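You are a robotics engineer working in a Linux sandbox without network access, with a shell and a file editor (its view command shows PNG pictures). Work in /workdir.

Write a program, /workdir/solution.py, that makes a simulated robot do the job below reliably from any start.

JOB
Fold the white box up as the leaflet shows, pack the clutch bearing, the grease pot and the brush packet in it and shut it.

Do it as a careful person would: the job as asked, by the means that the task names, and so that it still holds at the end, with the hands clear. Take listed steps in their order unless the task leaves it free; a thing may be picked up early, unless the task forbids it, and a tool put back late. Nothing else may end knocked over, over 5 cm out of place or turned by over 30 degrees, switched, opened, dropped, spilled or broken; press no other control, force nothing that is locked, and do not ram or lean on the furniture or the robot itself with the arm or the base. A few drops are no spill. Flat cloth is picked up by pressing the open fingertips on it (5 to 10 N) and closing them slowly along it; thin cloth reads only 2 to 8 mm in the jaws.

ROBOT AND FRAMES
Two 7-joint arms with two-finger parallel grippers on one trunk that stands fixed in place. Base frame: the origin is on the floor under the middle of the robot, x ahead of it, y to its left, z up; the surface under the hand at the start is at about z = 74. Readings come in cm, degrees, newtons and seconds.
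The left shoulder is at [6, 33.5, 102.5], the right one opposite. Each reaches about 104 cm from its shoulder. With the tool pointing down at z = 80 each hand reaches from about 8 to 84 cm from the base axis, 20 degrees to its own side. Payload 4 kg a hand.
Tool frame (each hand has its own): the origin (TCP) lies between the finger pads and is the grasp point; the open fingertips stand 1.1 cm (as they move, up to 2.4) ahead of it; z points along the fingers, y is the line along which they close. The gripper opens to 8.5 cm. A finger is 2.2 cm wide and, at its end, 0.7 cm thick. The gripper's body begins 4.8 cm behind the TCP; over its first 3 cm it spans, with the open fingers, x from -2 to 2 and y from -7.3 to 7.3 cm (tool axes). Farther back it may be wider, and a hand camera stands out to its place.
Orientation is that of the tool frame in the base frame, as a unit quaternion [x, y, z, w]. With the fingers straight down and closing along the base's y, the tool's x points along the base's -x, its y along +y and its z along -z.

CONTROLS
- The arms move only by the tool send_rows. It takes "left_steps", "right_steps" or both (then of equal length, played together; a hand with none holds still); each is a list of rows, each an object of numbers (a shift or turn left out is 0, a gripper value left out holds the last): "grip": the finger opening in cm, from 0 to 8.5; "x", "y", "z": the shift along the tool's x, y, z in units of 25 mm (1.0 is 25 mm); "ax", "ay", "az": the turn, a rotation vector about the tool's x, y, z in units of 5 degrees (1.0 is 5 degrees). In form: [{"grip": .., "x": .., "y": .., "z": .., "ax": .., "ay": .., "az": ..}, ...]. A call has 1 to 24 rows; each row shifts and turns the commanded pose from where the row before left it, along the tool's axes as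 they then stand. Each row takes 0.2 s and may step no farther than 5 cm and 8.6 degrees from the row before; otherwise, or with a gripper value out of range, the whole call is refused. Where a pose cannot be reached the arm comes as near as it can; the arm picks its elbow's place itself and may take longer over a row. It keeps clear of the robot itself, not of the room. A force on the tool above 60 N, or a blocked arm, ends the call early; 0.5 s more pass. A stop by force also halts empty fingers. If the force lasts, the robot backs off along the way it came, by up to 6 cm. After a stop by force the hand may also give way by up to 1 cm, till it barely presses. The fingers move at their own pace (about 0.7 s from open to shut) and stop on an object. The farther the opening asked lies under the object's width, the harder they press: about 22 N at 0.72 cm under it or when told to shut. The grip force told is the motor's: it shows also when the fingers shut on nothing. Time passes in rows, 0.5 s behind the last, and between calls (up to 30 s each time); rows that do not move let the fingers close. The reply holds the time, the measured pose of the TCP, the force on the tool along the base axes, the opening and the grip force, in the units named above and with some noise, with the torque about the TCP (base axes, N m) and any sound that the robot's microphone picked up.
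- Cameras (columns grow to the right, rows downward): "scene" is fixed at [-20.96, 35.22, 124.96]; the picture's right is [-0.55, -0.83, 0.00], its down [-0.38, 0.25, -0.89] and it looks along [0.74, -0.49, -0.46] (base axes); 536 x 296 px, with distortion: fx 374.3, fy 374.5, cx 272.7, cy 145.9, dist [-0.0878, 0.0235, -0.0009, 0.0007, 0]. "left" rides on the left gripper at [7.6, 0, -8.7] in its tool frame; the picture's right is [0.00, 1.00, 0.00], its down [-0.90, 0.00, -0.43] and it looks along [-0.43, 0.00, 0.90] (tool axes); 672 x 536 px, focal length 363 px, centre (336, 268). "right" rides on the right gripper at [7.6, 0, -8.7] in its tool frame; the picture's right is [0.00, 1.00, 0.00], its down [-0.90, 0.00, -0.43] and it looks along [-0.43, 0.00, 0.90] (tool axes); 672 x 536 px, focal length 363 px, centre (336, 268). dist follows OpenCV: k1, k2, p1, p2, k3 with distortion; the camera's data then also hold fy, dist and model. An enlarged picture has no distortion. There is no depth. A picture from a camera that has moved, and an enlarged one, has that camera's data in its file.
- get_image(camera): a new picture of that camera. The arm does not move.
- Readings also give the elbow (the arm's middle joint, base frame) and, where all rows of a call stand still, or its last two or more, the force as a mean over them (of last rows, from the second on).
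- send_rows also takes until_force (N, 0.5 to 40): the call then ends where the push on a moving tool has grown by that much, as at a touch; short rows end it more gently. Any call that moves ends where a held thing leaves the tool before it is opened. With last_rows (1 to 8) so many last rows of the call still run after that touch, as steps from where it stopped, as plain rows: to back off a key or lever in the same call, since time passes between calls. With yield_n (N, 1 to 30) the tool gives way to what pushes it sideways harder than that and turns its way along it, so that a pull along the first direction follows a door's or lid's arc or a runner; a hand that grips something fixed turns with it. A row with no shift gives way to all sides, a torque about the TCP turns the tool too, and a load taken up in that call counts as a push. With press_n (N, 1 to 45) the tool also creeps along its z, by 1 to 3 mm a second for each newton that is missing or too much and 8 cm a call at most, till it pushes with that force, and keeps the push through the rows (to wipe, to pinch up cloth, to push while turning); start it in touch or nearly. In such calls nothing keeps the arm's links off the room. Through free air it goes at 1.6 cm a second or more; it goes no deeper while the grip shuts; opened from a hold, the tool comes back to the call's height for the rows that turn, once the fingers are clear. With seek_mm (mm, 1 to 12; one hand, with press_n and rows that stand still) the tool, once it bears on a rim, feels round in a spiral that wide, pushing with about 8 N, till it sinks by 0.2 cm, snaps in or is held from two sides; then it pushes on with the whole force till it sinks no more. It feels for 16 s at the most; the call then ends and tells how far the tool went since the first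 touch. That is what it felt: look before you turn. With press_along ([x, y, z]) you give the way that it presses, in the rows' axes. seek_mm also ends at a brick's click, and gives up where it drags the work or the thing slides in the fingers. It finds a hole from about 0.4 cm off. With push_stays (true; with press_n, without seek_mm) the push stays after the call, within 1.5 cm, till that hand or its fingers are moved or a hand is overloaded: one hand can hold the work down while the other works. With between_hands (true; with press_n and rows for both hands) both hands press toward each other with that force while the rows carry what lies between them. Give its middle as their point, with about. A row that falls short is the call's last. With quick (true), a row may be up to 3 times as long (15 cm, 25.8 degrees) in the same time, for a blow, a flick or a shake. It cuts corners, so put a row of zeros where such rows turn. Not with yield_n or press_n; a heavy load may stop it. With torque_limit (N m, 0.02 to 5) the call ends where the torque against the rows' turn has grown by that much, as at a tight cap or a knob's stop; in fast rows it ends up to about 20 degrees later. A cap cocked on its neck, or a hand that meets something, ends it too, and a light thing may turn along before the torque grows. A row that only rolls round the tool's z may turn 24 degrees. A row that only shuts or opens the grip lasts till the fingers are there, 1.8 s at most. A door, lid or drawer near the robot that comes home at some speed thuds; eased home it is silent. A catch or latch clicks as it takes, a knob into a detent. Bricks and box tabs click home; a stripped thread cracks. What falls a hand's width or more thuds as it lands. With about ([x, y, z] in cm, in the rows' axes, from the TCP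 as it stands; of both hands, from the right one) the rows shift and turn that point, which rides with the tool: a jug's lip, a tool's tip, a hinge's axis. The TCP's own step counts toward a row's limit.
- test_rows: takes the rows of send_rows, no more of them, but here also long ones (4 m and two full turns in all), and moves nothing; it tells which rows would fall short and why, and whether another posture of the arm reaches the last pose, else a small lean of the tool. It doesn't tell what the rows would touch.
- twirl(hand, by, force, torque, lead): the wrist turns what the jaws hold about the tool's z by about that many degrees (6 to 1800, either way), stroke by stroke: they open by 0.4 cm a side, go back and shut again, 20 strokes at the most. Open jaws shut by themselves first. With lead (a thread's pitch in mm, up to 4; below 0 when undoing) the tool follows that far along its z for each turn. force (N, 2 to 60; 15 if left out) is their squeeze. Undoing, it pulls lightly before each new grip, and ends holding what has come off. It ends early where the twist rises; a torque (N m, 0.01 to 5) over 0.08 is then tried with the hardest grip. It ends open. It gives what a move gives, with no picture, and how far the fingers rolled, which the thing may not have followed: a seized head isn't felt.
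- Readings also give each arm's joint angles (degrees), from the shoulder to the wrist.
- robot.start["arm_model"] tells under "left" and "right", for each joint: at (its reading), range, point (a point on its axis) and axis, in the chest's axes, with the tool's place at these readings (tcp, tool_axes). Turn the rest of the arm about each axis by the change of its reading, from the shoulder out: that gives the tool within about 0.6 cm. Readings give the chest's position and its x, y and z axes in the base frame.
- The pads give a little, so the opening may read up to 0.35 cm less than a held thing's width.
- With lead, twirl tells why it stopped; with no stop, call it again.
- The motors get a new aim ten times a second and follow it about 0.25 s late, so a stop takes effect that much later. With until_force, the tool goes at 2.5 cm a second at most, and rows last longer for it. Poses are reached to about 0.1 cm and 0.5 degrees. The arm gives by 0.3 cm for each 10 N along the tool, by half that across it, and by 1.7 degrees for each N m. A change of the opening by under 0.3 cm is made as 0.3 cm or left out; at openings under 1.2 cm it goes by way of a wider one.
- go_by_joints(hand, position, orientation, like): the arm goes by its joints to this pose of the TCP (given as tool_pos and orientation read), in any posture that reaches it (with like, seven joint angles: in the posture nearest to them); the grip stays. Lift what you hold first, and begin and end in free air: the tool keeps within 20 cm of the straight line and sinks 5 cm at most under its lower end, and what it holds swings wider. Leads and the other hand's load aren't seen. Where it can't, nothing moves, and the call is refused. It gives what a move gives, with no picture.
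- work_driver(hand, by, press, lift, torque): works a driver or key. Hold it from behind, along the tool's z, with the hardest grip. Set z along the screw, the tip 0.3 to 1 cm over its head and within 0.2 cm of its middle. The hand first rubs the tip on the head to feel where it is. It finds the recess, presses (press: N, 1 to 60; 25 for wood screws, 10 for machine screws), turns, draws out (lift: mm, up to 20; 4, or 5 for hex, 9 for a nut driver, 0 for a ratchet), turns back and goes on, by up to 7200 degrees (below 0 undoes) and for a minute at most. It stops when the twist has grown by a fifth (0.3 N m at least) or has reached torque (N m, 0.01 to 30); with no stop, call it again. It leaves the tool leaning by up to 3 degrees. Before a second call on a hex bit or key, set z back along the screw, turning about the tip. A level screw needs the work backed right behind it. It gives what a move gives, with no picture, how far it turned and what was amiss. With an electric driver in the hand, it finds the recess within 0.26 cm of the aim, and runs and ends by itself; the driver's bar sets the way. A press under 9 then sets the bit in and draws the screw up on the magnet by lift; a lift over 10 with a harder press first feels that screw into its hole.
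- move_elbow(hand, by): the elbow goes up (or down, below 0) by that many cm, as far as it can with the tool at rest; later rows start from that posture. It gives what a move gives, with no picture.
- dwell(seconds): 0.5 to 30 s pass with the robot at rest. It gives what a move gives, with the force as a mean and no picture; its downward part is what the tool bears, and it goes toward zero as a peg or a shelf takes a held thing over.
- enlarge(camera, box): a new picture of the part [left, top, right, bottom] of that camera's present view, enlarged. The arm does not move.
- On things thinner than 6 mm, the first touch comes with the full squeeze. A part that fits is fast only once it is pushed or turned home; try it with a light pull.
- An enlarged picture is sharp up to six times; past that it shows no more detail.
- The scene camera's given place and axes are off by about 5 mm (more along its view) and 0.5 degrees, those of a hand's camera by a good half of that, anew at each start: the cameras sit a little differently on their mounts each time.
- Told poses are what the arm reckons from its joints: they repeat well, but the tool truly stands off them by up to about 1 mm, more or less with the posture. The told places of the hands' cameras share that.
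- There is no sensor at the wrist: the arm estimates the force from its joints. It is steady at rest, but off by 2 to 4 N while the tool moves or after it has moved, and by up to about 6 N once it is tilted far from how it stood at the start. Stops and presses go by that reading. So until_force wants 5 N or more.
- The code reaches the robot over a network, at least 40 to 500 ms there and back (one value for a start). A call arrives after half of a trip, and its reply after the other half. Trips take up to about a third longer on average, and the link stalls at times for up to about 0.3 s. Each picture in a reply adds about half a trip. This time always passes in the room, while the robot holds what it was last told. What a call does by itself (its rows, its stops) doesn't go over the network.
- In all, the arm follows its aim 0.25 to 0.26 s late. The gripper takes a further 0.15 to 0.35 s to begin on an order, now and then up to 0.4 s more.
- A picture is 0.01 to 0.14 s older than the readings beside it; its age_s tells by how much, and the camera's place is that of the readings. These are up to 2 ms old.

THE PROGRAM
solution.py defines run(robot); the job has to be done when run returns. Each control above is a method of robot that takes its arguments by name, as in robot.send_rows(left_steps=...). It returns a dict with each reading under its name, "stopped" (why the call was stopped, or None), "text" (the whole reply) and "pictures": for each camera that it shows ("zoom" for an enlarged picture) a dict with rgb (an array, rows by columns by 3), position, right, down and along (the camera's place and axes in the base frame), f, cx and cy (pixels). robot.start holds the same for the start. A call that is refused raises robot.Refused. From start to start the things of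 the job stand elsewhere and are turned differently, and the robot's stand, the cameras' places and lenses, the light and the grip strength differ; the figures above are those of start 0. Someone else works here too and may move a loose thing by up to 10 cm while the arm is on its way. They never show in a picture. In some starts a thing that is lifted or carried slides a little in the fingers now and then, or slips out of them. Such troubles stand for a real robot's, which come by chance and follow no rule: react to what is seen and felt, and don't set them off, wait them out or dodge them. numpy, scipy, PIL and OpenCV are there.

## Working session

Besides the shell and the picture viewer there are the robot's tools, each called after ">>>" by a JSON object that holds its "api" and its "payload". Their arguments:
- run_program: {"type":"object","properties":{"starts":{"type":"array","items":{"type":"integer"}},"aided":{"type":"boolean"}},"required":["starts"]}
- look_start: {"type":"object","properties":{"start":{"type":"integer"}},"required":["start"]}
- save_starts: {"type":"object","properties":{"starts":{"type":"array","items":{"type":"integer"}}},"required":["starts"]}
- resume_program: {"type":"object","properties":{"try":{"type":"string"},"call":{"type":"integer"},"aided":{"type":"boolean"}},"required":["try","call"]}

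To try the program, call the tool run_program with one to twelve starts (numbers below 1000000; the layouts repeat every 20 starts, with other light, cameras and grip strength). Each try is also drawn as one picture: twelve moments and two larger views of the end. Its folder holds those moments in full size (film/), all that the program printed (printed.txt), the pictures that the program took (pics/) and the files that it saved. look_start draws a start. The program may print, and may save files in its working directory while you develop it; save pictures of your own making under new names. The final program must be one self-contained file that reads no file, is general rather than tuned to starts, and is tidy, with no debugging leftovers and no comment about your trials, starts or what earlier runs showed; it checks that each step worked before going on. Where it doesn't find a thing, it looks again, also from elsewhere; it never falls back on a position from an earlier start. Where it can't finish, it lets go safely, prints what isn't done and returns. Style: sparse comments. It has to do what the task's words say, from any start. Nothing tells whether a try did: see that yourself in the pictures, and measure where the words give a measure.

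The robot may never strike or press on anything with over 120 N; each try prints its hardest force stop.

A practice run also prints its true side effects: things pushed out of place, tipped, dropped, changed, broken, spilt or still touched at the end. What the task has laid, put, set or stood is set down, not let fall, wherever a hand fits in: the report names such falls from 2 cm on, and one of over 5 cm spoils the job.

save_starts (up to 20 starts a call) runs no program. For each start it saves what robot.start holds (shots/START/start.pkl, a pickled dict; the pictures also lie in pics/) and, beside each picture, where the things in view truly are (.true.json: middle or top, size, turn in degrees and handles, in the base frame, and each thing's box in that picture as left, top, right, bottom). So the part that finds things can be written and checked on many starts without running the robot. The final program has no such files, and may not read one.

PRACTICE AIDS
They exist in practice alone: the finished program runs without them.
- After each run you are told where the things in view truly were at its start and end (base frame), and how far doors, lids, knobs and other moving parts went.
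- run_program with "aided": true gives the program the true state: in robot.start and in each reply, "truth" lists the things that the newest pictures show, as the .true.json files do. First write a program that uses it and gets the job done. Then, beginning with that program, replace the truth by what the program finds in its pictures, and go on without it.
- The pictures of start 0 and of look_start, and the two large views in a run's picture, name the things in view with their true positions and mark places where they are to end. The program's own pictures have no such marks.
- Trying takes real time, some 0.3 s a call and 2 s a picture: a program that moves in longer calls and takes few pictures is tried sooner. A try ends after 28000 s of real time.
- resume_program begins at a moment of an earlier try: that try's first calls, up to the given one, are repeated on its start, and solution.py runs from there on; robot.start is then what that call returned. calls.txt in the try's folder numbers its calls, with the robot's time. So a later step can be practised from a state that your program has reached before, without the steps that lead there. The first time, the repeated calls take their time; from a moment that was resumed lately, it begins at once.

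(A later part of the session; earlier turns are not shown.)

```bash
cd /workdir; ls; ls src dev runs; cat src/10_motion.py
```

```text
dev
pics
runs
shots
solution.py
src
start0
tmp
dev:
base.py
e1.py
e2.py
e3.py
e4.py
e5.py
lib.py
log.sh
sheet.py
t1.py
vis.py

runs:
002_start0
003_start0
004_start4
005_start4
006_start4
007_start4
008_start4
009_start4
010_start4
011_start4
012_start14
013_start14
014_start14
015_start0
015_start14
015_start4
016_start14
017_start14
018_start14
019_start14
020_start14
021_start14
022_start14
023_start14
024_start14
025_start14
026_start14
027_start14
028_start14
029_start14
030_start14
031_start14
032_start14
033_start14
034_start14
035_start14

src:
10_motion.py
20_vision.py
30_fold.py
90_dev.py
import re

import cv2
import numpy as np
from scipy.ndimage import uniform_filter1d
from scipy.optimize import least_squares
from scipy.spatial.transform import Rotation as Rot

A = np.array
X, Y, Z = np.eye(3)
HANDS = ('left', 'right')
FWD = np.diag([1., -1., -1.])


def unit(v):
    v = A(v, float)
    return v / np.linalg.norm(v)


def rot(axis, deg):
    return Rot.from_rotvec(unit(axis) * np.radians(deg)).as_matrix()


def cs(deg):
    return np.cos(np.radians(deg)), np.sin(np.radians(deg))


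def tool(az=0, lean=0, toward=X):
    """Fingers down, camera toward azimuth az, the hand leaning toward a level direction."""
    return rot(np.cross(Z, toward), lean) @ rot(Z, az) @ FWD


def reach(gap):
    """How far the fingertips stand ahead of the TCP."""
    return float(np.interp(gap, [0, 2, 4, 6, 8.5], [2.4, 2.33, 2.13, 1.8, 1.1]))


class Arms:
    """Moves fingertips in a work frame (origin o, axes B) and keeps track of the commanded poses."""

    def __init__(self, robot):
        self.robot, self.last = robot, dict(robot.start)
        self.o, self.B = A([0, 0, 74.]), np.eye(3)
        self.cmd = {h: self.pose(h) for h in HANDS}
        self.gap = {h: min(8.5, self.last[h + '_finger_gap']) for h in HANDS}

    def pose(self, h):
        return A(self.last[h + '_tool_pos'], float), Rot.from_quat(self.last[h + '_orientation']).as_matrix()

    def force(self, h):
        return self.B.T @ A(self.last[h + '_ft_force'], float)

    def tip(self, h):
        p, R = self.pose(h)
        return self.B.T @ (p + R[:, 2] * reach(self.gap[h]) - self.o)

    def world(self, tip, R, gap):
        R = self.B @ R
        return self.o + self.B @ A(tip, float) - R[:, 2] * reach(gap), R

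    def send(self, steps, **kw):
        self.last.update(self.robot.send_rows(**{h + '_steps': r for h, r in steps.items()}, **kw))
        if self.last['stopped']:
            self.cmd = {h: self.pose(h) for h in HANDS}
        return self.last['stopped']

    @staticmethod
    def count(start, end, step):
        turn = np.degrees(Rot.from_matrix(start[1].T @ end[1]).magnitude())
        return int(max(1, np.ceil(np.linalg.norm(end[0] - start[0]) / step), np.ceil(turn / 8.4)))

    @staticmethod
    def rows(start, end, gap, n):
        (p0, R0), (p1, R1) = start, end
        rv = Rot.from_matrix(R0.T @ R1).as_rotvec()
        out = []
        for i in range(n):
            d = (R0 @ Rot.from_rotvec(rv * i / n).as_matrix()).T @ (p1 - p0) / n / 2.5
            out.append(dict(zip(('x', 'y', 'z', 'ax', 'ay', 'az', 'grip'), map(float, [*d, *np.degrees(rv) / n / 5, gap]))))
        return out

    def goals(self, h, way):
        """way: (tip, R[, step[, gap]]) in the work frame; step and gap hold for the points that follow."""
        out, step, gap = [], 4.8, self.gap[h]
        for tip, R, *more in way:
            step, gap = (*more, *(step, gap)[len(more):])
            out.append((self.world(tip, R, gap), step, gap))
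        return out

    def move(self, ways, loaded=False, **kw):
        """Both hands pass their points in step. Gives the reason if the move ended early."""
        goals = {h: self.goals(h, way) for h, way in ways.items()}
        total = max(map(len, goals.values()))
        goals = {h: g + g[-1:] * (total - len(g)) for h, g in goals.items()}
        first = 0
        for _ in range(8):
            at, steps, owner = dict(self.cmd), {h: [] for h in goals}, []
            for k in range(first, total):
                n = max(self.count(at[h], *g[k][:2]) for h, g in goals.items())
                owner += [k] * n
                for h, g in goals.items():
                    steps[h] += self.rows(at[h], g[k][0], g[k][2], n)
                    at[h], self.gap[h] = g[k][0], g[k][2]
            for i in range(0, len(owner), 24):
                why = self.send({h: rows[i:i + 24] for h, rows in steps.items()}, **kw)
                if why:
                    break
            if not why:
                break
            if not kw: dbg('  ! stopped', why)
            if 'left the tool' not in why:
                if not kw: raise SystemExit
                return why
            row = re.search(r'row (\d+)', why)
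            first = owner[min(i + (int(row[1]) - 1 if row else 0), len(owner) - 1)]
        for h in ways:
            self.cmd[h] = at[h]
            err = np.linalg.norm(self.pose(h)[0] - at[h][0])
            if not loaded and err > 0.3:
                dbg('  ! off', h, round(err, 2), self.last[h + '_joint angles'], self.last['text'].split('time:')[0])
                self.cmd[h] = self.pose(h)

    def go(self, h, *way, **kw):
        return self.move({h: way}, **kw)

    def shift(self, h, d, n):
        d = self.pose(h)[1].T @ self.B @ A(d, float) / 2.5 / n
        return [dict(zip('xyz', map(float, d)))] * n

    def press(self, h, newtons, along, rows, **kw):
        along = self.pose(h)[1].T @ self.B @ unit(along)
        self.send({h: rows}, press_n=newtons, press_along=[float(x) for x in along], **kw)

    def free(self, h, d):
        """Backs a pressing hand off; in free air its true pose is its commanded one."""
        self.send({h: self.shift(h, d, 3) + [{}]})
        self.cmd[h] = self.pose(h)

    def wait(self, seconds):
        self.last.update(self.robot.dwell(seconds=seconds))

    def swing(self, h, tip, az, gap=0):
        """A way to an upright pose that turns the wrist round the side that its joint allows."""
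        p0, R0 = self.cmd[h]
        R0 = self.B.T @ R0
        t0 = self.B.T @ (p0 - self.o) + R0[:, 2] * reach(gap)
        yaw = np.degrees(np.arctan2(self.B[1, 0], self.B[0, 0]))
        low = (-215 if h == 'left' else -145) - yaw
        a0, a1 = [(a - low) % 360 + low for a in (np.degrees(np.arctan2(R0[1, 0], R0[0, 0])), az)]
        n = int(abs(a1 - a0) // 100) + 1
        return [(t0 + (A(tip) - t0) * k / n, tool(a0 + (a1 - a0) * k / n), 4.8, gap) for k in range(1, n + 1)]
```

```bash
cd /workdir; cat src/20_vision.py
```

```text
TABLE, CARD, SIDE_V, END_U, WALL, TALL = 74., .25, 7.7, 8.15, 4.17, 1.8
ITEMS = {'clutch bearing': (5.2, 5.2), 'grease pot': (4., 4.), 'brush packet': (5.5, 3.4)}


def both_halves(half):
    return half + [(u, -v) for u, v in half[::-1]]


# The blank as the leaflet draws it, in cm from the middle of its floor: u toward the lid, v to the left.
# Each panel: the panel it hangs on, a point of its crease, the way it lies from there, its outline.
PANELS = {
    'floor': (None, None, None, both_halves([(-END_U, SIDE_V), (END_U, SIDE_V)])),
    'front': ('floor', (-END_U, 0), -X, both_halves([(-12.4, 7.8), (-END_U, 7.8)])),
    'rim': ('front', (-12.4, 0), -X, both_halves([(-13.05, 7.45), (-12.4, 7.45)])),
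    'inner': ('rim', (-13.05, 0), -X, both_halves([(-17.08, 2.5), (-17.38, 2.6), (-17.38, 5.75), (-17.08, 5.85), (-17.08, 7.1), (-13.05, 7.45)])),
    'back': ('floor', (END_U, 0), X, both_halves([(END_U, 7.7), (12.35, 7.7)])),
    'lid': ('back', (12.35, 0), X, both_halves([(12.35, 7.3), (27.7, 7.3)])),
    'flap': ('lid', (27.6, 0), X, both_halves([(27.6, 6.75), (31.12, 5.6)])),
}
for _s, _n in ((1, 'left'), (-1, 'right')):
    for _name, _parent, _at, _out, _outline in (
            ('side', 'floor', (0, SIDE_V), Y, [(-7.85, SIDE_V), (-7.85, 11.87), (7.85, 11.87), (7.85, SIDE_V)]),
            ('front ear', _n + ' side', (-7.85, 9), -X, [(-7.85, 7.97), (-13.3, 7.97), (-13.3, 10.7), (-11.25, 11.7), (-7.85, 11.7)]),
            ('back ear', _n + ' side', (7.85, 9), X, [(7.85, 7.97), (12.8, 7.97), (12.8, 10.7), (10.7, 11.7), (7.85, 11.7)]),
            ('wing', 'lid', (20, 7.2), Y, [(13, 7.2), (13.3, 8.1), (14, 9), (15.3, 9.95), (16.8, 10.65), (25.8, 10.65), (27.03, 7.2)])):
        PANELS[f'{_n} {_name}'] = (_parent, (_at[0], _s * _at[1]), _out * [1, _s, 1], [(u, _s * v) for u, v in _outline])


def placed(state):
    """Each panel's rotation and offset from the flat blank to the room; state holds x, y, yaw and the creases' angles."""
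    out = {}
    for name, (parent, at, way, _) in PANELS.items():
        if parent is None:
            out[name] = rot(Z, state['yaw']), A([state['x'], state['y'], TABLE + CARD / 2])
        else:
            (R, t), fold, at = out[parent], rot(np.cross(way, Z), state.get(name, 0)), A([*at, 0])
            out[name] = R @ fold, t + R @ (at - fold @ at)
    return out


class View:
    """A hand camera's picture, sorted into wood, card and the things' colours."""

    def __init__(self, pic, mount):
        self.at, self.axes = A(pic['position'], float), A([pic[k] for k in ('right', 'down', 'along')], float)
        self.f, self.middle, self.mount = pic['f'], A([pic['cx'], pic['cy']]) - .5, mount
        rgb = np.asarray(pic['rgb'], np.float32)
        self.blue = cv2.GaussianBlur(rgb[..., 2], (0, 0), .6)
        r, g, b = np.moveaxis(cv2.GaussianBlur(rgb, (0, 0), 1), 2, 0)
        light, warm, green = (r + g + b) / 3, (r - b) / (r + b + 10), (2 * g - r - b) / (r + g + b + 10)
        typical = lambda layer, where, default: float(np.median(layer[where])) if where.sum() > 500 else default
        rough = (warm > .13) & (warm < .42) & (abs(green - .02) < .06) & (light > 50)
        light /= typical(light, rough, 130)
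        green -= typical(green, rough, .02)
        brown = typical(warm, rough, .24)
        white = typical(warm, (light > 1.05) & (abs(warm - brown + .24) < .13), brown - .23)
        tint = (warm - white) / (brown - white)
        self.seen = light > .45
        self.wood = (light > .3) & (tint > .62) & (tint < 1.7) & (abs(green) < .05)
        self.card = self.seen & (tint > -.4) & (tint < .55) & (abs(green) < .07)
        self.colours = {'clutch bearing': self.seen & (tint > 1.25) & (green < -.055) & (green > -.2),
                        'grease pot': self.seen & (tint > 1.25) & (green > .07),
                        'brush packet': (light > .2) & (tint < -.65)}

    def pixels(self, points, mount=None):
        mount = self.mount if mount is None else mount
        p = ((points - self.at) @ self.axes.T - mount[:3]) @ Rot.from_rotvec(np.radians(mount[3:])).as_matrix()
        return self.middle + self.f * p[..., :2] / np.maximum(p[..., 2:], 1e-2)

    @staticmethod
    def sample(layer, px):
        px = np.clip(px, -9, 2000).astype(np.float32)
        return cv2.remap(layer.astype(np.float32), px[..., 0], px[..., 1], cv2.INTER_LINEAR)

    def faces(self, state):
        """For each panel, the outline of the face turned to the camera: on the flat blank, and in the room."""
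        out = {}
        for name, (R, t) in placed(state).items():
            flat = A([(u, v, np.sign((self.at - t) @ R[:, 2]) * CARD / 2) for u, v in PANELS[name][3]])
            out[name] = flat, flat @ R.T + t
        return out

    def shape(self, state):
        return fill(self.card.shape, [self.pixels(room) for _, room in self.faces(state).values()])

    def match(self, state):
        inside = self.shape(state)
        return int(self.card[inside].sum()) - int(self.wood[inside].sum())

    def edges(self, state, span):
        """Where card gives way to wood near the box's outline: (panel, points on the blank, pixels, normals, points tried)."""
        shape, found = self.shape(state), []
        steps = np.arange(-span - 5, span + 5.1, .5)
        for name, (flat, room) in self.faces(state).items():
            ends = np.roll(flat, -1, 0)
            part = [(i, k) for i, d in enumerate(np.linalg.norm(ends - flat, axis=1)) for k in np.arange(.3, d - .25, .5) / d]
            i, k = A([i for i, _ in part]), A([[k] for _, k in part])
            corners = self.pixels(room)
            along = (np.roll(corners, -1, 0) - corners)[i]
            normal = along[:, ::-1] * [1, -1] / (np.linalg.norm(along, axis=1, keepdims=True) + 1e-9)
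            px = self.pixels(room[i] + k * (np.roll(room, -1, 0) - room)[i])
            one, other = (self.sample(shape, px[:, None] + s * normal[:, None] * A([[2.5], [4], [6]])).mean(1) for s in (1, -1))
            normal *= np.sign(other - one)[:, None]
            line = px[:, None] + normal[:, None] * steps[:, None]
            card, wood = (uniform_filter1d(self.sample(layer, line), 5, axis=1) for layer in (self.card, self.wood))
            drop = -np.gradient(self.sample(self.blue, line), axis=1)[:, 10:-10]
            score = drop * (card[:, 2:-18] > .7) * (wood[:, 18:-2] > .7) * np.exp(-.5 * (steps[10:-10] / span) ** 2)
            weight = np.maximum(drop - .3 * drop.max(1, keepdims=True), 0) * (abs(np.arange(drop.shape[1]) - score.argmax(1)[:, None]) <= 4)
            outer = (abs(one - other) > .9) & (card[:, 10:-10] + wood[:, 10:-10] > .9).any(1)
            good = outer & (score.max(1) > 2) & (weight.sum(1) > 0)
            shift = (weight @ steps[10:-10])[good] / weight.sum(1)[good]
            found.append((name, (flat[i] + k * (ends - flat)[i])[good], px[good] + normal[good] * shift[:, None], normal[good], outer.sum()))
        return found


def fill(size, polygons):
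    mask = np.zeros(size, np.uint8)
    for p in polygons:
        cv2.fillPoly(mask, [np.round(np.clip(p, -3000, 3000) * 8).astype(np.int32)], 1, shift=3)
    return mask > 0


def fit(views, state, free=(), mount=None):
    """Fits the box's place, the free creases and, if given, that camera mount to the outline.
    Gives the new state and the share of the visible outline that agrees with it."""
    names = ['x', 'y', 'yaw', *free]
    state, n, share = dict(state), len(names), 0
    for span in (14, 7, 4, 3):
        edges = [(v, *e) for v in views for e in v.edges(state, span)]
        start = A([*(state.get(k, 0) for k in names), 0, *(() if mount is None else mount)], float)

        def misses(p):
            at = placed({**state, **dict(zip(names, p))})
            return np.concatenate([((v.pixels(flat @ at[name][0].T + at[name][1], p[n + 1:] if v.mount is mount else None) - px) * normal).sum(1) + p[n]
                                   for v, name, flat, px, normal, _ in edges])

        def cost(p):
            stay = (p - start)[:n] / [2, 2, 5, *[25] * len(free)]
            return np.concatenate([misses(p), stay, [p[n]], p[n + 1:] / .5])

        p = least_squares(cost, start, loss='soft_l1' if span > 4 else 'cauchy', f_scale=span / 6).x
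        state.update(zip(names, map(float, p)))
        if mount is not None:
            mount[:] = p[n + 1:]
        share = (abs(misses(p)) < 1.5).sum() / max(60, sum(e[-1] for e in edges))
    return state, share


def grid(middle, half, cell, z):
    """Level points round a middle, rows along x and columns along y."""
    x, y = (m + np.arange(-round(half / cell), round(half / cell) + 1) * cell for m in middle)
    return np.stack([*np.meshgrid(x, y, indexing='ij'), np.full((len(x), len(y)), z)], -1)


def search(views, state, far, turn):
    """The place and turn, within these bounds of the given ones, at which the box's shape fits best."""
    cell, middle = .4, (state['x'], state['y'])
    points = grid(middle, far + 38, cell, TABLE + CARD)
    seen = sum(v.sample(v.card * 1. - v.wood, v.pixels(points)) for v in views).clip(-1, 1)
    eye, n, best = views[0].at, round(38 / cell), (-np.inf, state)
    for yaw in state['yaw'] + np.arange(-turn, turn + 1, 2.):
        rooms = [room for _, room in views[0].faces({**state, 'yaw': yaw}).values()]
        shadows = [eye + (p - eye) * (TABLE + CARD - eye[2]) / (p[:, 2:] - eye[2]) for p in rooms]
        shape = fill((2 * n + 1,) * 2, [((p[:, :2] - middle) / cell + n)[:, ::-1] for p in shadows]).astype(np.float32)
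        _, score, _, (j, i) = cv2.minMaxLoc(cv2.matchTemplate(seen, 2 * shape - cv2.dilate(shape, np.ones((11, 11))), cv2.TM_CCORR))
        if score > best[0]:
            best = score, {**state, 'x': points[i + n, j + n, 0], 'y': points[i + n, j + n, 1], 'yaw': yaw}
    return best[1]


def find_item(view, name, near, far, base=TABLE):
    """A thing's middle and the turn of its long side, or None."""
    ring, cell = name == 'clutch bearing', .12
    points = grid(near, far + 4, cell, base + (TALL if ring else TALL / 2))
    px = view.pixels(points)
    mask = cv2.morphologyEx((view.sample(view.colours[name], px) > .5).astype(np.uint8), cv2.MORPH_CLOSE, np.ones((5, 5)))
    shown = view.sample(np.ones(view.seen.shape), px)
    best = 1.6, None
    for outline in cv2.findContours(mask, cv2.RETR_EXTERNAL, cv2.CHAIN_APPROX_NONE)[0]:
        hull = cv2.convexHull(outline)
        corners = cv2.boxPoints(cv2.minAreaRect(hull))[:, ::-1] * cell
        long, short = sorted(np.diff(corners[:3], axis=0), key=np.linalg.norm, reverse=True)
        middle = points[0, 0, :2] + corners.mean(0)
        sheer = 0 if ring else TALL * np.linalg.norm(middle - view.at[:2]) / (view.at[2] - base)
        over = np.linalg.norm([long, short], axis=1) - A(ITEMS[name]) + .75 * ring
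        wrong = np.sum(np.maximum(-over, 0) + np.maximum(over - sheer, 0))
        whole = shown[cv2.dilate(fill(mask.shape, [hull[:, 0]]).astype(np.uint8), np.ones((5, 5))) > 0].min() > .5 if wrong < best[0] else False
        if whole:
            best = wrong, (middle, np.degrees(np.arctan2(long[1], long[0])))
    return best[1]
```

```bash
cd /workdir; cat src/30_fold.py src/90_dev.py dev/e1.py
```

```text
SIDE_V, END_U, WALL, CARD = 7.7, 8.15, 4.17, 0.25
HAND_AT = {1: 'left', -1: 'right'}


def hold(a, h, at, R, newtons=42):
    top = A([*at, 7.])
    a.go(h, (top, R, 4.8, 0), ([*at, 0.9], R, 3))
    a.press(h, newtons, -Z, [{}] * 3, push_stays=True)
    f = a.force(h) * [1, 1, 0]
    a.press(h, newtons, -Z, a.shift(h, f / 22, 2), push_stays=True)


def lift_edge(a, h, hinge, out, length, az, upto=80, preload=1.7, shrink=0):
    """Raises a flat panel by pushing a fingertip against its edge along the edge's arc."""
    R = tool(az, -3, out)
    half = finger_reach(tool(az), out, True)
    at = lambda r, z: A([*hinge, z]) + out * (r + half)
    a.go(h, (at(length + .7, 7), R, 4.8, 0), (at(length + .7, .7), R, 3))
    a.go(h, (at(length + .7, -.8), R, .15), until_force=6)
    z0 = a.tip(h)[2]
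    a.go(h, (at(length - preload, z0), R, .4), loaded=True); dbg('   z0 %.2f in' % z0, a.tip(h), a.force(h))
    way, deg, rise = [], 0, .14
    while deg < upto:
        deg = min(upto, deg + np.degrees(rise / length))
        rise = min(.36, rise * 1.09)
        c, s = cs(deg)
        r = length - preload * min(1, 1.2 - deg / 100) - shrink * (deg / upto) ** 2
        way.append((at(r * c, z0 + (r + length) / 2 * s), R, 1))
    a.go(h, *way, loaded=True)
    return z0


def behind(hinge, out, r, deg, R, step=1.):
    """The shut fingertip against the outer face of a panel that stands at this angle, r from its crease."""
    c, s = cs(deg)
    n = out * s - Z * c
    return A([*hinge, CARD / 2]) + r * (out * c + Z * s) + n * (CARD / 2 + finger_reach(R, -n)), R, step


def fold_side(a, s, upto=152):
    h, out, hinge = HAND_AT[s], s * Y, (0, s * SIDE_V)
    at = lambda r, z: A([*hinge, z]) + out * r
    lift_edge(a, h, hinge, out, WALL, 0, upto=70, preload=2.0); say(a, 'arc', 'both', 'LS RS')
    if truth(a)[HAND_AT[s] + ' side']['now'] < 20: raise SystemExit
    R = tool(0, 20, out)
    a.go(h, (at(3.8, 6), tool(), 2), (at(6.3, 3), R), (at(5.3, .6), R)); say(a, 'rel', h, 'LS RS')
    way = [behind(hinge, out, 3.1, d, R) for d in np.linspace(80, upto, 8)]
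    a.go(h, (at(2.6, .8), R, .8), *way, loaded=True); say(a, 'over', h)
    a.wait(20); say(a, 'over', h)
    a.go(h, *way[-2::-2], (at(3, 3.5), R, 1.5), (at(4, 8), R, 4.8)); say(a, 'rel', h)


def finger_reach(R, d, pads=False):
    """How far the shut fingers' ends stand out from their middle along d."""
    x, y, z = R.T @ d
    return max(1.1 * abs(x) + .75 * abs(y), 0 if pads else .7 * abs(x) + 1.3 * abs(y) - .9 * z)


def fold_ear(a, s, e, side_deg, upto=150):
    h = HAND_AT[s]
    c, sn = cs(side_deg)
    up, inward = A([0, s * c, sn]), A([0, -s * sn, c])
    root = A([e * 7.85, s * SIDE_V, CARD / 2]) + up * 1.9
    R = tool(0, 90 - side_deg + 3, s * Y)
    way = []
    for deg in np.arange(-15, upto + 1, 15):
        c, sn = cs(deg)
        along, ahead = e * X * c + inward * sn, -e * X * sn + inward * c
        way.append((root + along * 3.3 - ahead * (CARD / 2 + finger_reach(R, ahead)), R, 1.5))
    a.go(h, (way[0][0] * [1, 1, 0] + [0, s * 1.5, 7.5], R, 4.8), *way, loaded=True); say(a, 'ear', h)
    a.wait(2)
    back = way[-4][0]
    a.go(h, *way[-2:-6:-1], (way[-5][0] + up * 5, R, 3)); say(a, 'rel', h)


def park(a, h, az=0):
    s = 1 if h == 'left' else -1
    t = a.tip(h)
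    return a.swing(h, [-4, s * 17, 13], az)


def roll_pose(wall, roll, r, lean, gap=None):
    """The far fingertip on the inner wall, r from its crease; with no gap given, the near one behind the front wall."""
    e = lambda deg: A([-cs(deg)[0], 0, cs(deg)[1]])
    R = tool(90, lean, -X)
    far, back, n = R[:, 1], -R[:, 2], e(wall + roll - 90)
    stand = max(-n @ (far * y + back * b) for y, b in ((0, 0), (.75, 0), (1.2, .65)))
    foot = A([-END_U, 0, CARD / 2])
    p = foot + 4.25 * e(wall) + .65 * e(wall + min(90, roll * .85)) + r * e(wall + roll) + (stand + CARD / 2) * n
    if gap is None:
        gap = (CARD / 2 - (p - foot) @ e(wall - 90)) / -(far @ e(wall - 90))
    return p - far * gap / 2, R, 1, gap


def raise_front(a):
    """One fingertip lifts the edge a little by friction; the other ducks under it and carries it up."""
    h, gap, long = "right", 2.6, 8.93
    edge = lambda r, deg: A([-END_U - r * cs(deg)[0], 0, r * cs(deg)[1]])
    turn = lambda yaw, roll, lean: rot(Z, yaw) @ tool(0, lean, -X) @ rot(X, roll)
    first, second = A([1.1, 1.65, 0]), A([1.1, -1.65, -1.5])
    at = lambda p, R, on, step=1: (p - (R @ on) * [1, 0, 1] - .25 * Y, R, step, gap)
    R = turn(9, 0, -3)
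    a.go(h, at(edge(long + 1, 0) + 6 * Z, R, first, 4.8), at(edge(long + 1, 0) + .7 * Z, R, first, 3))
    a.go(h, at(edge(long + 1, 0) - .8 * Z, R, first, .15), until_force=6)
    z0 = (a.tip(h) + R @ first)[2] * Z
    for w in (at(edge(long - .9, 0) + z0, R, first, .4), at(edge(long - .9, 15) + z0, R, first, .3), at(edge(long - .8, 15) + z0, turn(9, -25, 20), first),
              at(edge(long - .7, 15) + z0, turn(0, -25, 20), first), at(edge(long - .6, 15) + z0, turn(-9, -25, 20), second),
              *[at(edge(long - .4, d), turn(-9, -25, 20), second) for d in (22, 30, 45, 60, 75, 90)]):
        a.go(h, w, loaded=True); say(a, 'lift', h, 'FW WT IW')
    a.go(h, at(A([-15, 0, 7.5]), turn(0, 0, 10), second, 2), at(A([-18.5, 0, 6]), tool(), first * X, 3)); say(a, 'rel', h, 'FW WT IW LS RS LFE RFE')


def fold_front(a):
    h = 'right'
    at = lambda u, z: A([u, 0, z])
    raise_front(a)
    if truth(a)['front wall']['now'] < 25: return
    a.go(h, (at(-19, 6), tool(90), 3, 3.6), (at(-20.6, 2.2), tool(90, 15, -X), 3))
    for w in ((40, 0, 2.3), (55, 0, 2.3), (70, 0, 2.3), (90, 0, 2.3), (92, 25, 2.3), (92, 50, 2.3), (92, 70, 2.3), (92, 90, 2.3), (90, 105, 2.3)):
        a.go(h, roll_pose(*w, 15, 3.6), loaded=True); say(a, 'up %.2f' % a.last[h + '_finger_gap'], h, 'FW WT IW LS RS LFE RFE')
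    roll_front(a)


def roll_front(a):
    h = 'right'
    at = lambda u, z: A([u, 0, z])
    a.go(h, (at(-9, 11), tool(90), 3, 4.4), (at(-15, 10), tool(90, 15, -X)), roll_pose(45, 45, 2.7, 15, 4.4))
    for w in ((66, 60, 2.7, 15, 4.4), (76, 70, 2.7, 15, 4.4), (80, 82, 2.7, 15, 4.4), (82, 95, 2.7, 15, 4.4), (83, 110, 2.7, 15, 4.4),
              (85, 120, 2.8, 15), (88, 125, 3.5, 10), (89, 140, 3.5, 5), (90, 152, 3.4, 0), (90, 165, 3.1, 0), (90, 180, 2.8, 0), (90, 184, 2.8, 0, .5)):
        for _ in range(3):
            a.go(h, *[roll_pose(*w)] * 3, loaded=True)
            if not a.last['stopped']: break
        say(a, 'roll %.2f %.2f %.0f' % (a.gap[h], a.last[h + '_finger_gap'], a.last[h + '_grasp_force']), h, 'FW WT IW LS RS LFE RFE')
        if abs(a.force(h)[2]) > 30: break
    dbg(a.last['text'])
    snap(a, at=(-6, 0, 3), r=13)
    R = tool(90)
    a.go(h, (a.tip(h), R, 1, 3), loaded=True)
    a.go(h, (at(-7.83, 9), R, 3)); say(a, 'rel', h)
    snap(a, at=(-6, 0, 3), r=13)


def fold_up(a, h, hinge, out, length, az, upto, lean=20, seconds=0, only=None):
    at = lambda r, z: A([*hinge, z]) + out * r
    lift_edge(a, h, hinge, out, length, az, upto=72, preload=2.0); say(a, 'arc', 'both', only)
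    R = tool(az, lean, out)
    a.go(h, (at(length - .3, length + 1.8), tool(az), 2), (at(length + 2, 3), R), (at(length + 1.2, .6 * lean / 20 + .05 * (20 - lean) / 5), R)); say(a, 'rel', h, only)
    way = [behind(hinge, out, length - 1, d, R) for d in np.linspace(60, upto, 9)]
    a.go(h, (at(length - .4, .7), R, .8), *way, loaded=True); say(a, 'over', h, only)
    if seconds:
        a.wait(seconds)
    a.go(h, *way[-2::-2][:2], (at(length + .5, length + .8), R, 1.5), (at(length, 8), R, 4.8)); say(a, 'rel', h, only)


def lid_pose(wall, lid, r, R, v=0):
    """The shut fingertip on the lid's outside, r from its crease."""
    e = lambda deg: A([cs(deg)[0], 0, cs(deg)[1]])
    n = e(wall + lid - 90)
    return A([END_U, v, CARD / 2]) + 4.2 * e(wall) + r * e(wall + lid) + n * (CARD / 2 + finger_reach(R, -n)), R, 1.5



import builtins
_log = open('log.txt', 'w', buffering=1)
np.set_printoptions(precision=2, suppress=True, linewidth=200)
def dbg(*a): builtins.print(*a, file=_log)
def truth(a): return {t['name'].replace('white box ', ''): t for t in a.last.get('truth', [])}
def angles(a):
    T = truth(a); b = T.get('white box')
    ab = lambda n: ''.join(w[0] for w in n.split()).upper() if ' ' in n else n
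    return ' '.join('%s=%.0f' % (ab(n), t['now']) for n, t in sorted(T.items()) if 'now' in t and abs(t['now']) > 1.5) + (' box%s%.0f%s' % (np.round(a.B.T @ (A(b['centre']) - a.o), 1)[:2], b['yaw'], ' t%d' % b['tilt'] if b['tilt'] else '') if b else '')
def boxtruth(a):
    b = truth(a)['white box']
    a.o = A([*b['centre'][:2], 74.0]); a.B = rot(Z, b['yaw'] + 90)
def say(a, tag, h='', only=None):
    f = lambda v, k: '[' + ' '.join('%.*f' % (k, x) for x in v) + ']'
    s = angles(a)
    if only: s = ' '.join(w for w in s.split('box')[0].split() if w.split('=')[0] in only.split()) + (' box' + s.split('box')[1] if 'box' in s else '')
    snd = [l for l in a.last['text'].split('\n') if any(w in l for w in ('sound', 'click', 'thud', 'crack'))]
    dbg('%.0f' % a.last['time'], tag, ' '.join('%s%s F%s' % (k[0].upper(), f(a.tip(k), 1), f(a.force(k), 0)) for k in (HANDS if h == 'both' else (h,) if h else ())), s, *snd)
def snap(a, cam='scene', at=(0, 0, 2), r=20):
    if cam != 'scene':
        a.last.update(a.robot.get_image(camera=cam)); return
    if not hasattr(a, 'sc'):
        a.sc = a.robot.start['pictures'].get('scene') or a.robot.get_image(camera='scene')['pictures']['scene']
    c = a.sc
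    d = a.o + a.B @ A(at, float) - c['position']
    z = d @ c['along']; x = c['cx'] + c['f'] * (d @ c['right']) / z; y = c['cy'] + c['f'] * (d @ c['down']) / z
    w = c['f'] * r / z; H, W = c['rgb'].shape[:2]
    keep = a.last.get('truth', [])
    a.last.update(a.robot.enlarge(camera='scene', box=[int(max(0, x - w)), int(max(0, y - w * .65)), int(min(W, x + w)), int(min(H, y + w * .55))]))
def run(robot):
    a = Arms(robot); boxtruth(a)
    a.move({h: park(a, h) for h in HANDS})
    hold(a, 'left', (0, 3), tool(0, 15, Y)); say(a, 'hold', 'left')
    fold_side(a, -1)
    a.free('left', 3 * Z)
    a.go('left', ([0, 4, 9], tool(0, 15, Y)), *a.swing('left', [0, 16, 9], 0)[-1:])
    hold(a, 'right', (0, -2.5), tool(0, 12, -Y)); say(a, 'hold', 'right')
    boxtruth(a)
    fold_side(a, 1)
    boxtruth(a)
    fold_ear(a, 1, -1, 86); fold_ear(a, 1, 1, 86)
    a.go('left', *park(a, 'left'))
    a.free('right', 3 * Z)
    a.go('right', ([0, -3, 9], tool(0, 12, -Y)), ([-6, -14, 9], tool()))
    hold(a, 'left', (0, 2.5), tool(0, 12, Y)); say(a, 'hold', 'left')
    boxtruth(a)
    fold_ear(a, -1, 1, 86); fold_ear(a, -1, -1, 86)
    a.free('left', 3 * Z)
    a.move({'left': [([3, 1, 9], tool(0, 12, Y)), ([4, 0, 9], tool(45, 30, X + Y))], 'right': a.swing('right', [-17, -2, 9], 0)})
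    hold(a, 'left', (3.5, 0), tool(45, 30, X + Y)); say(a, 'hold', 'left')
    boxtruth(a)
    fold_front(a)
```

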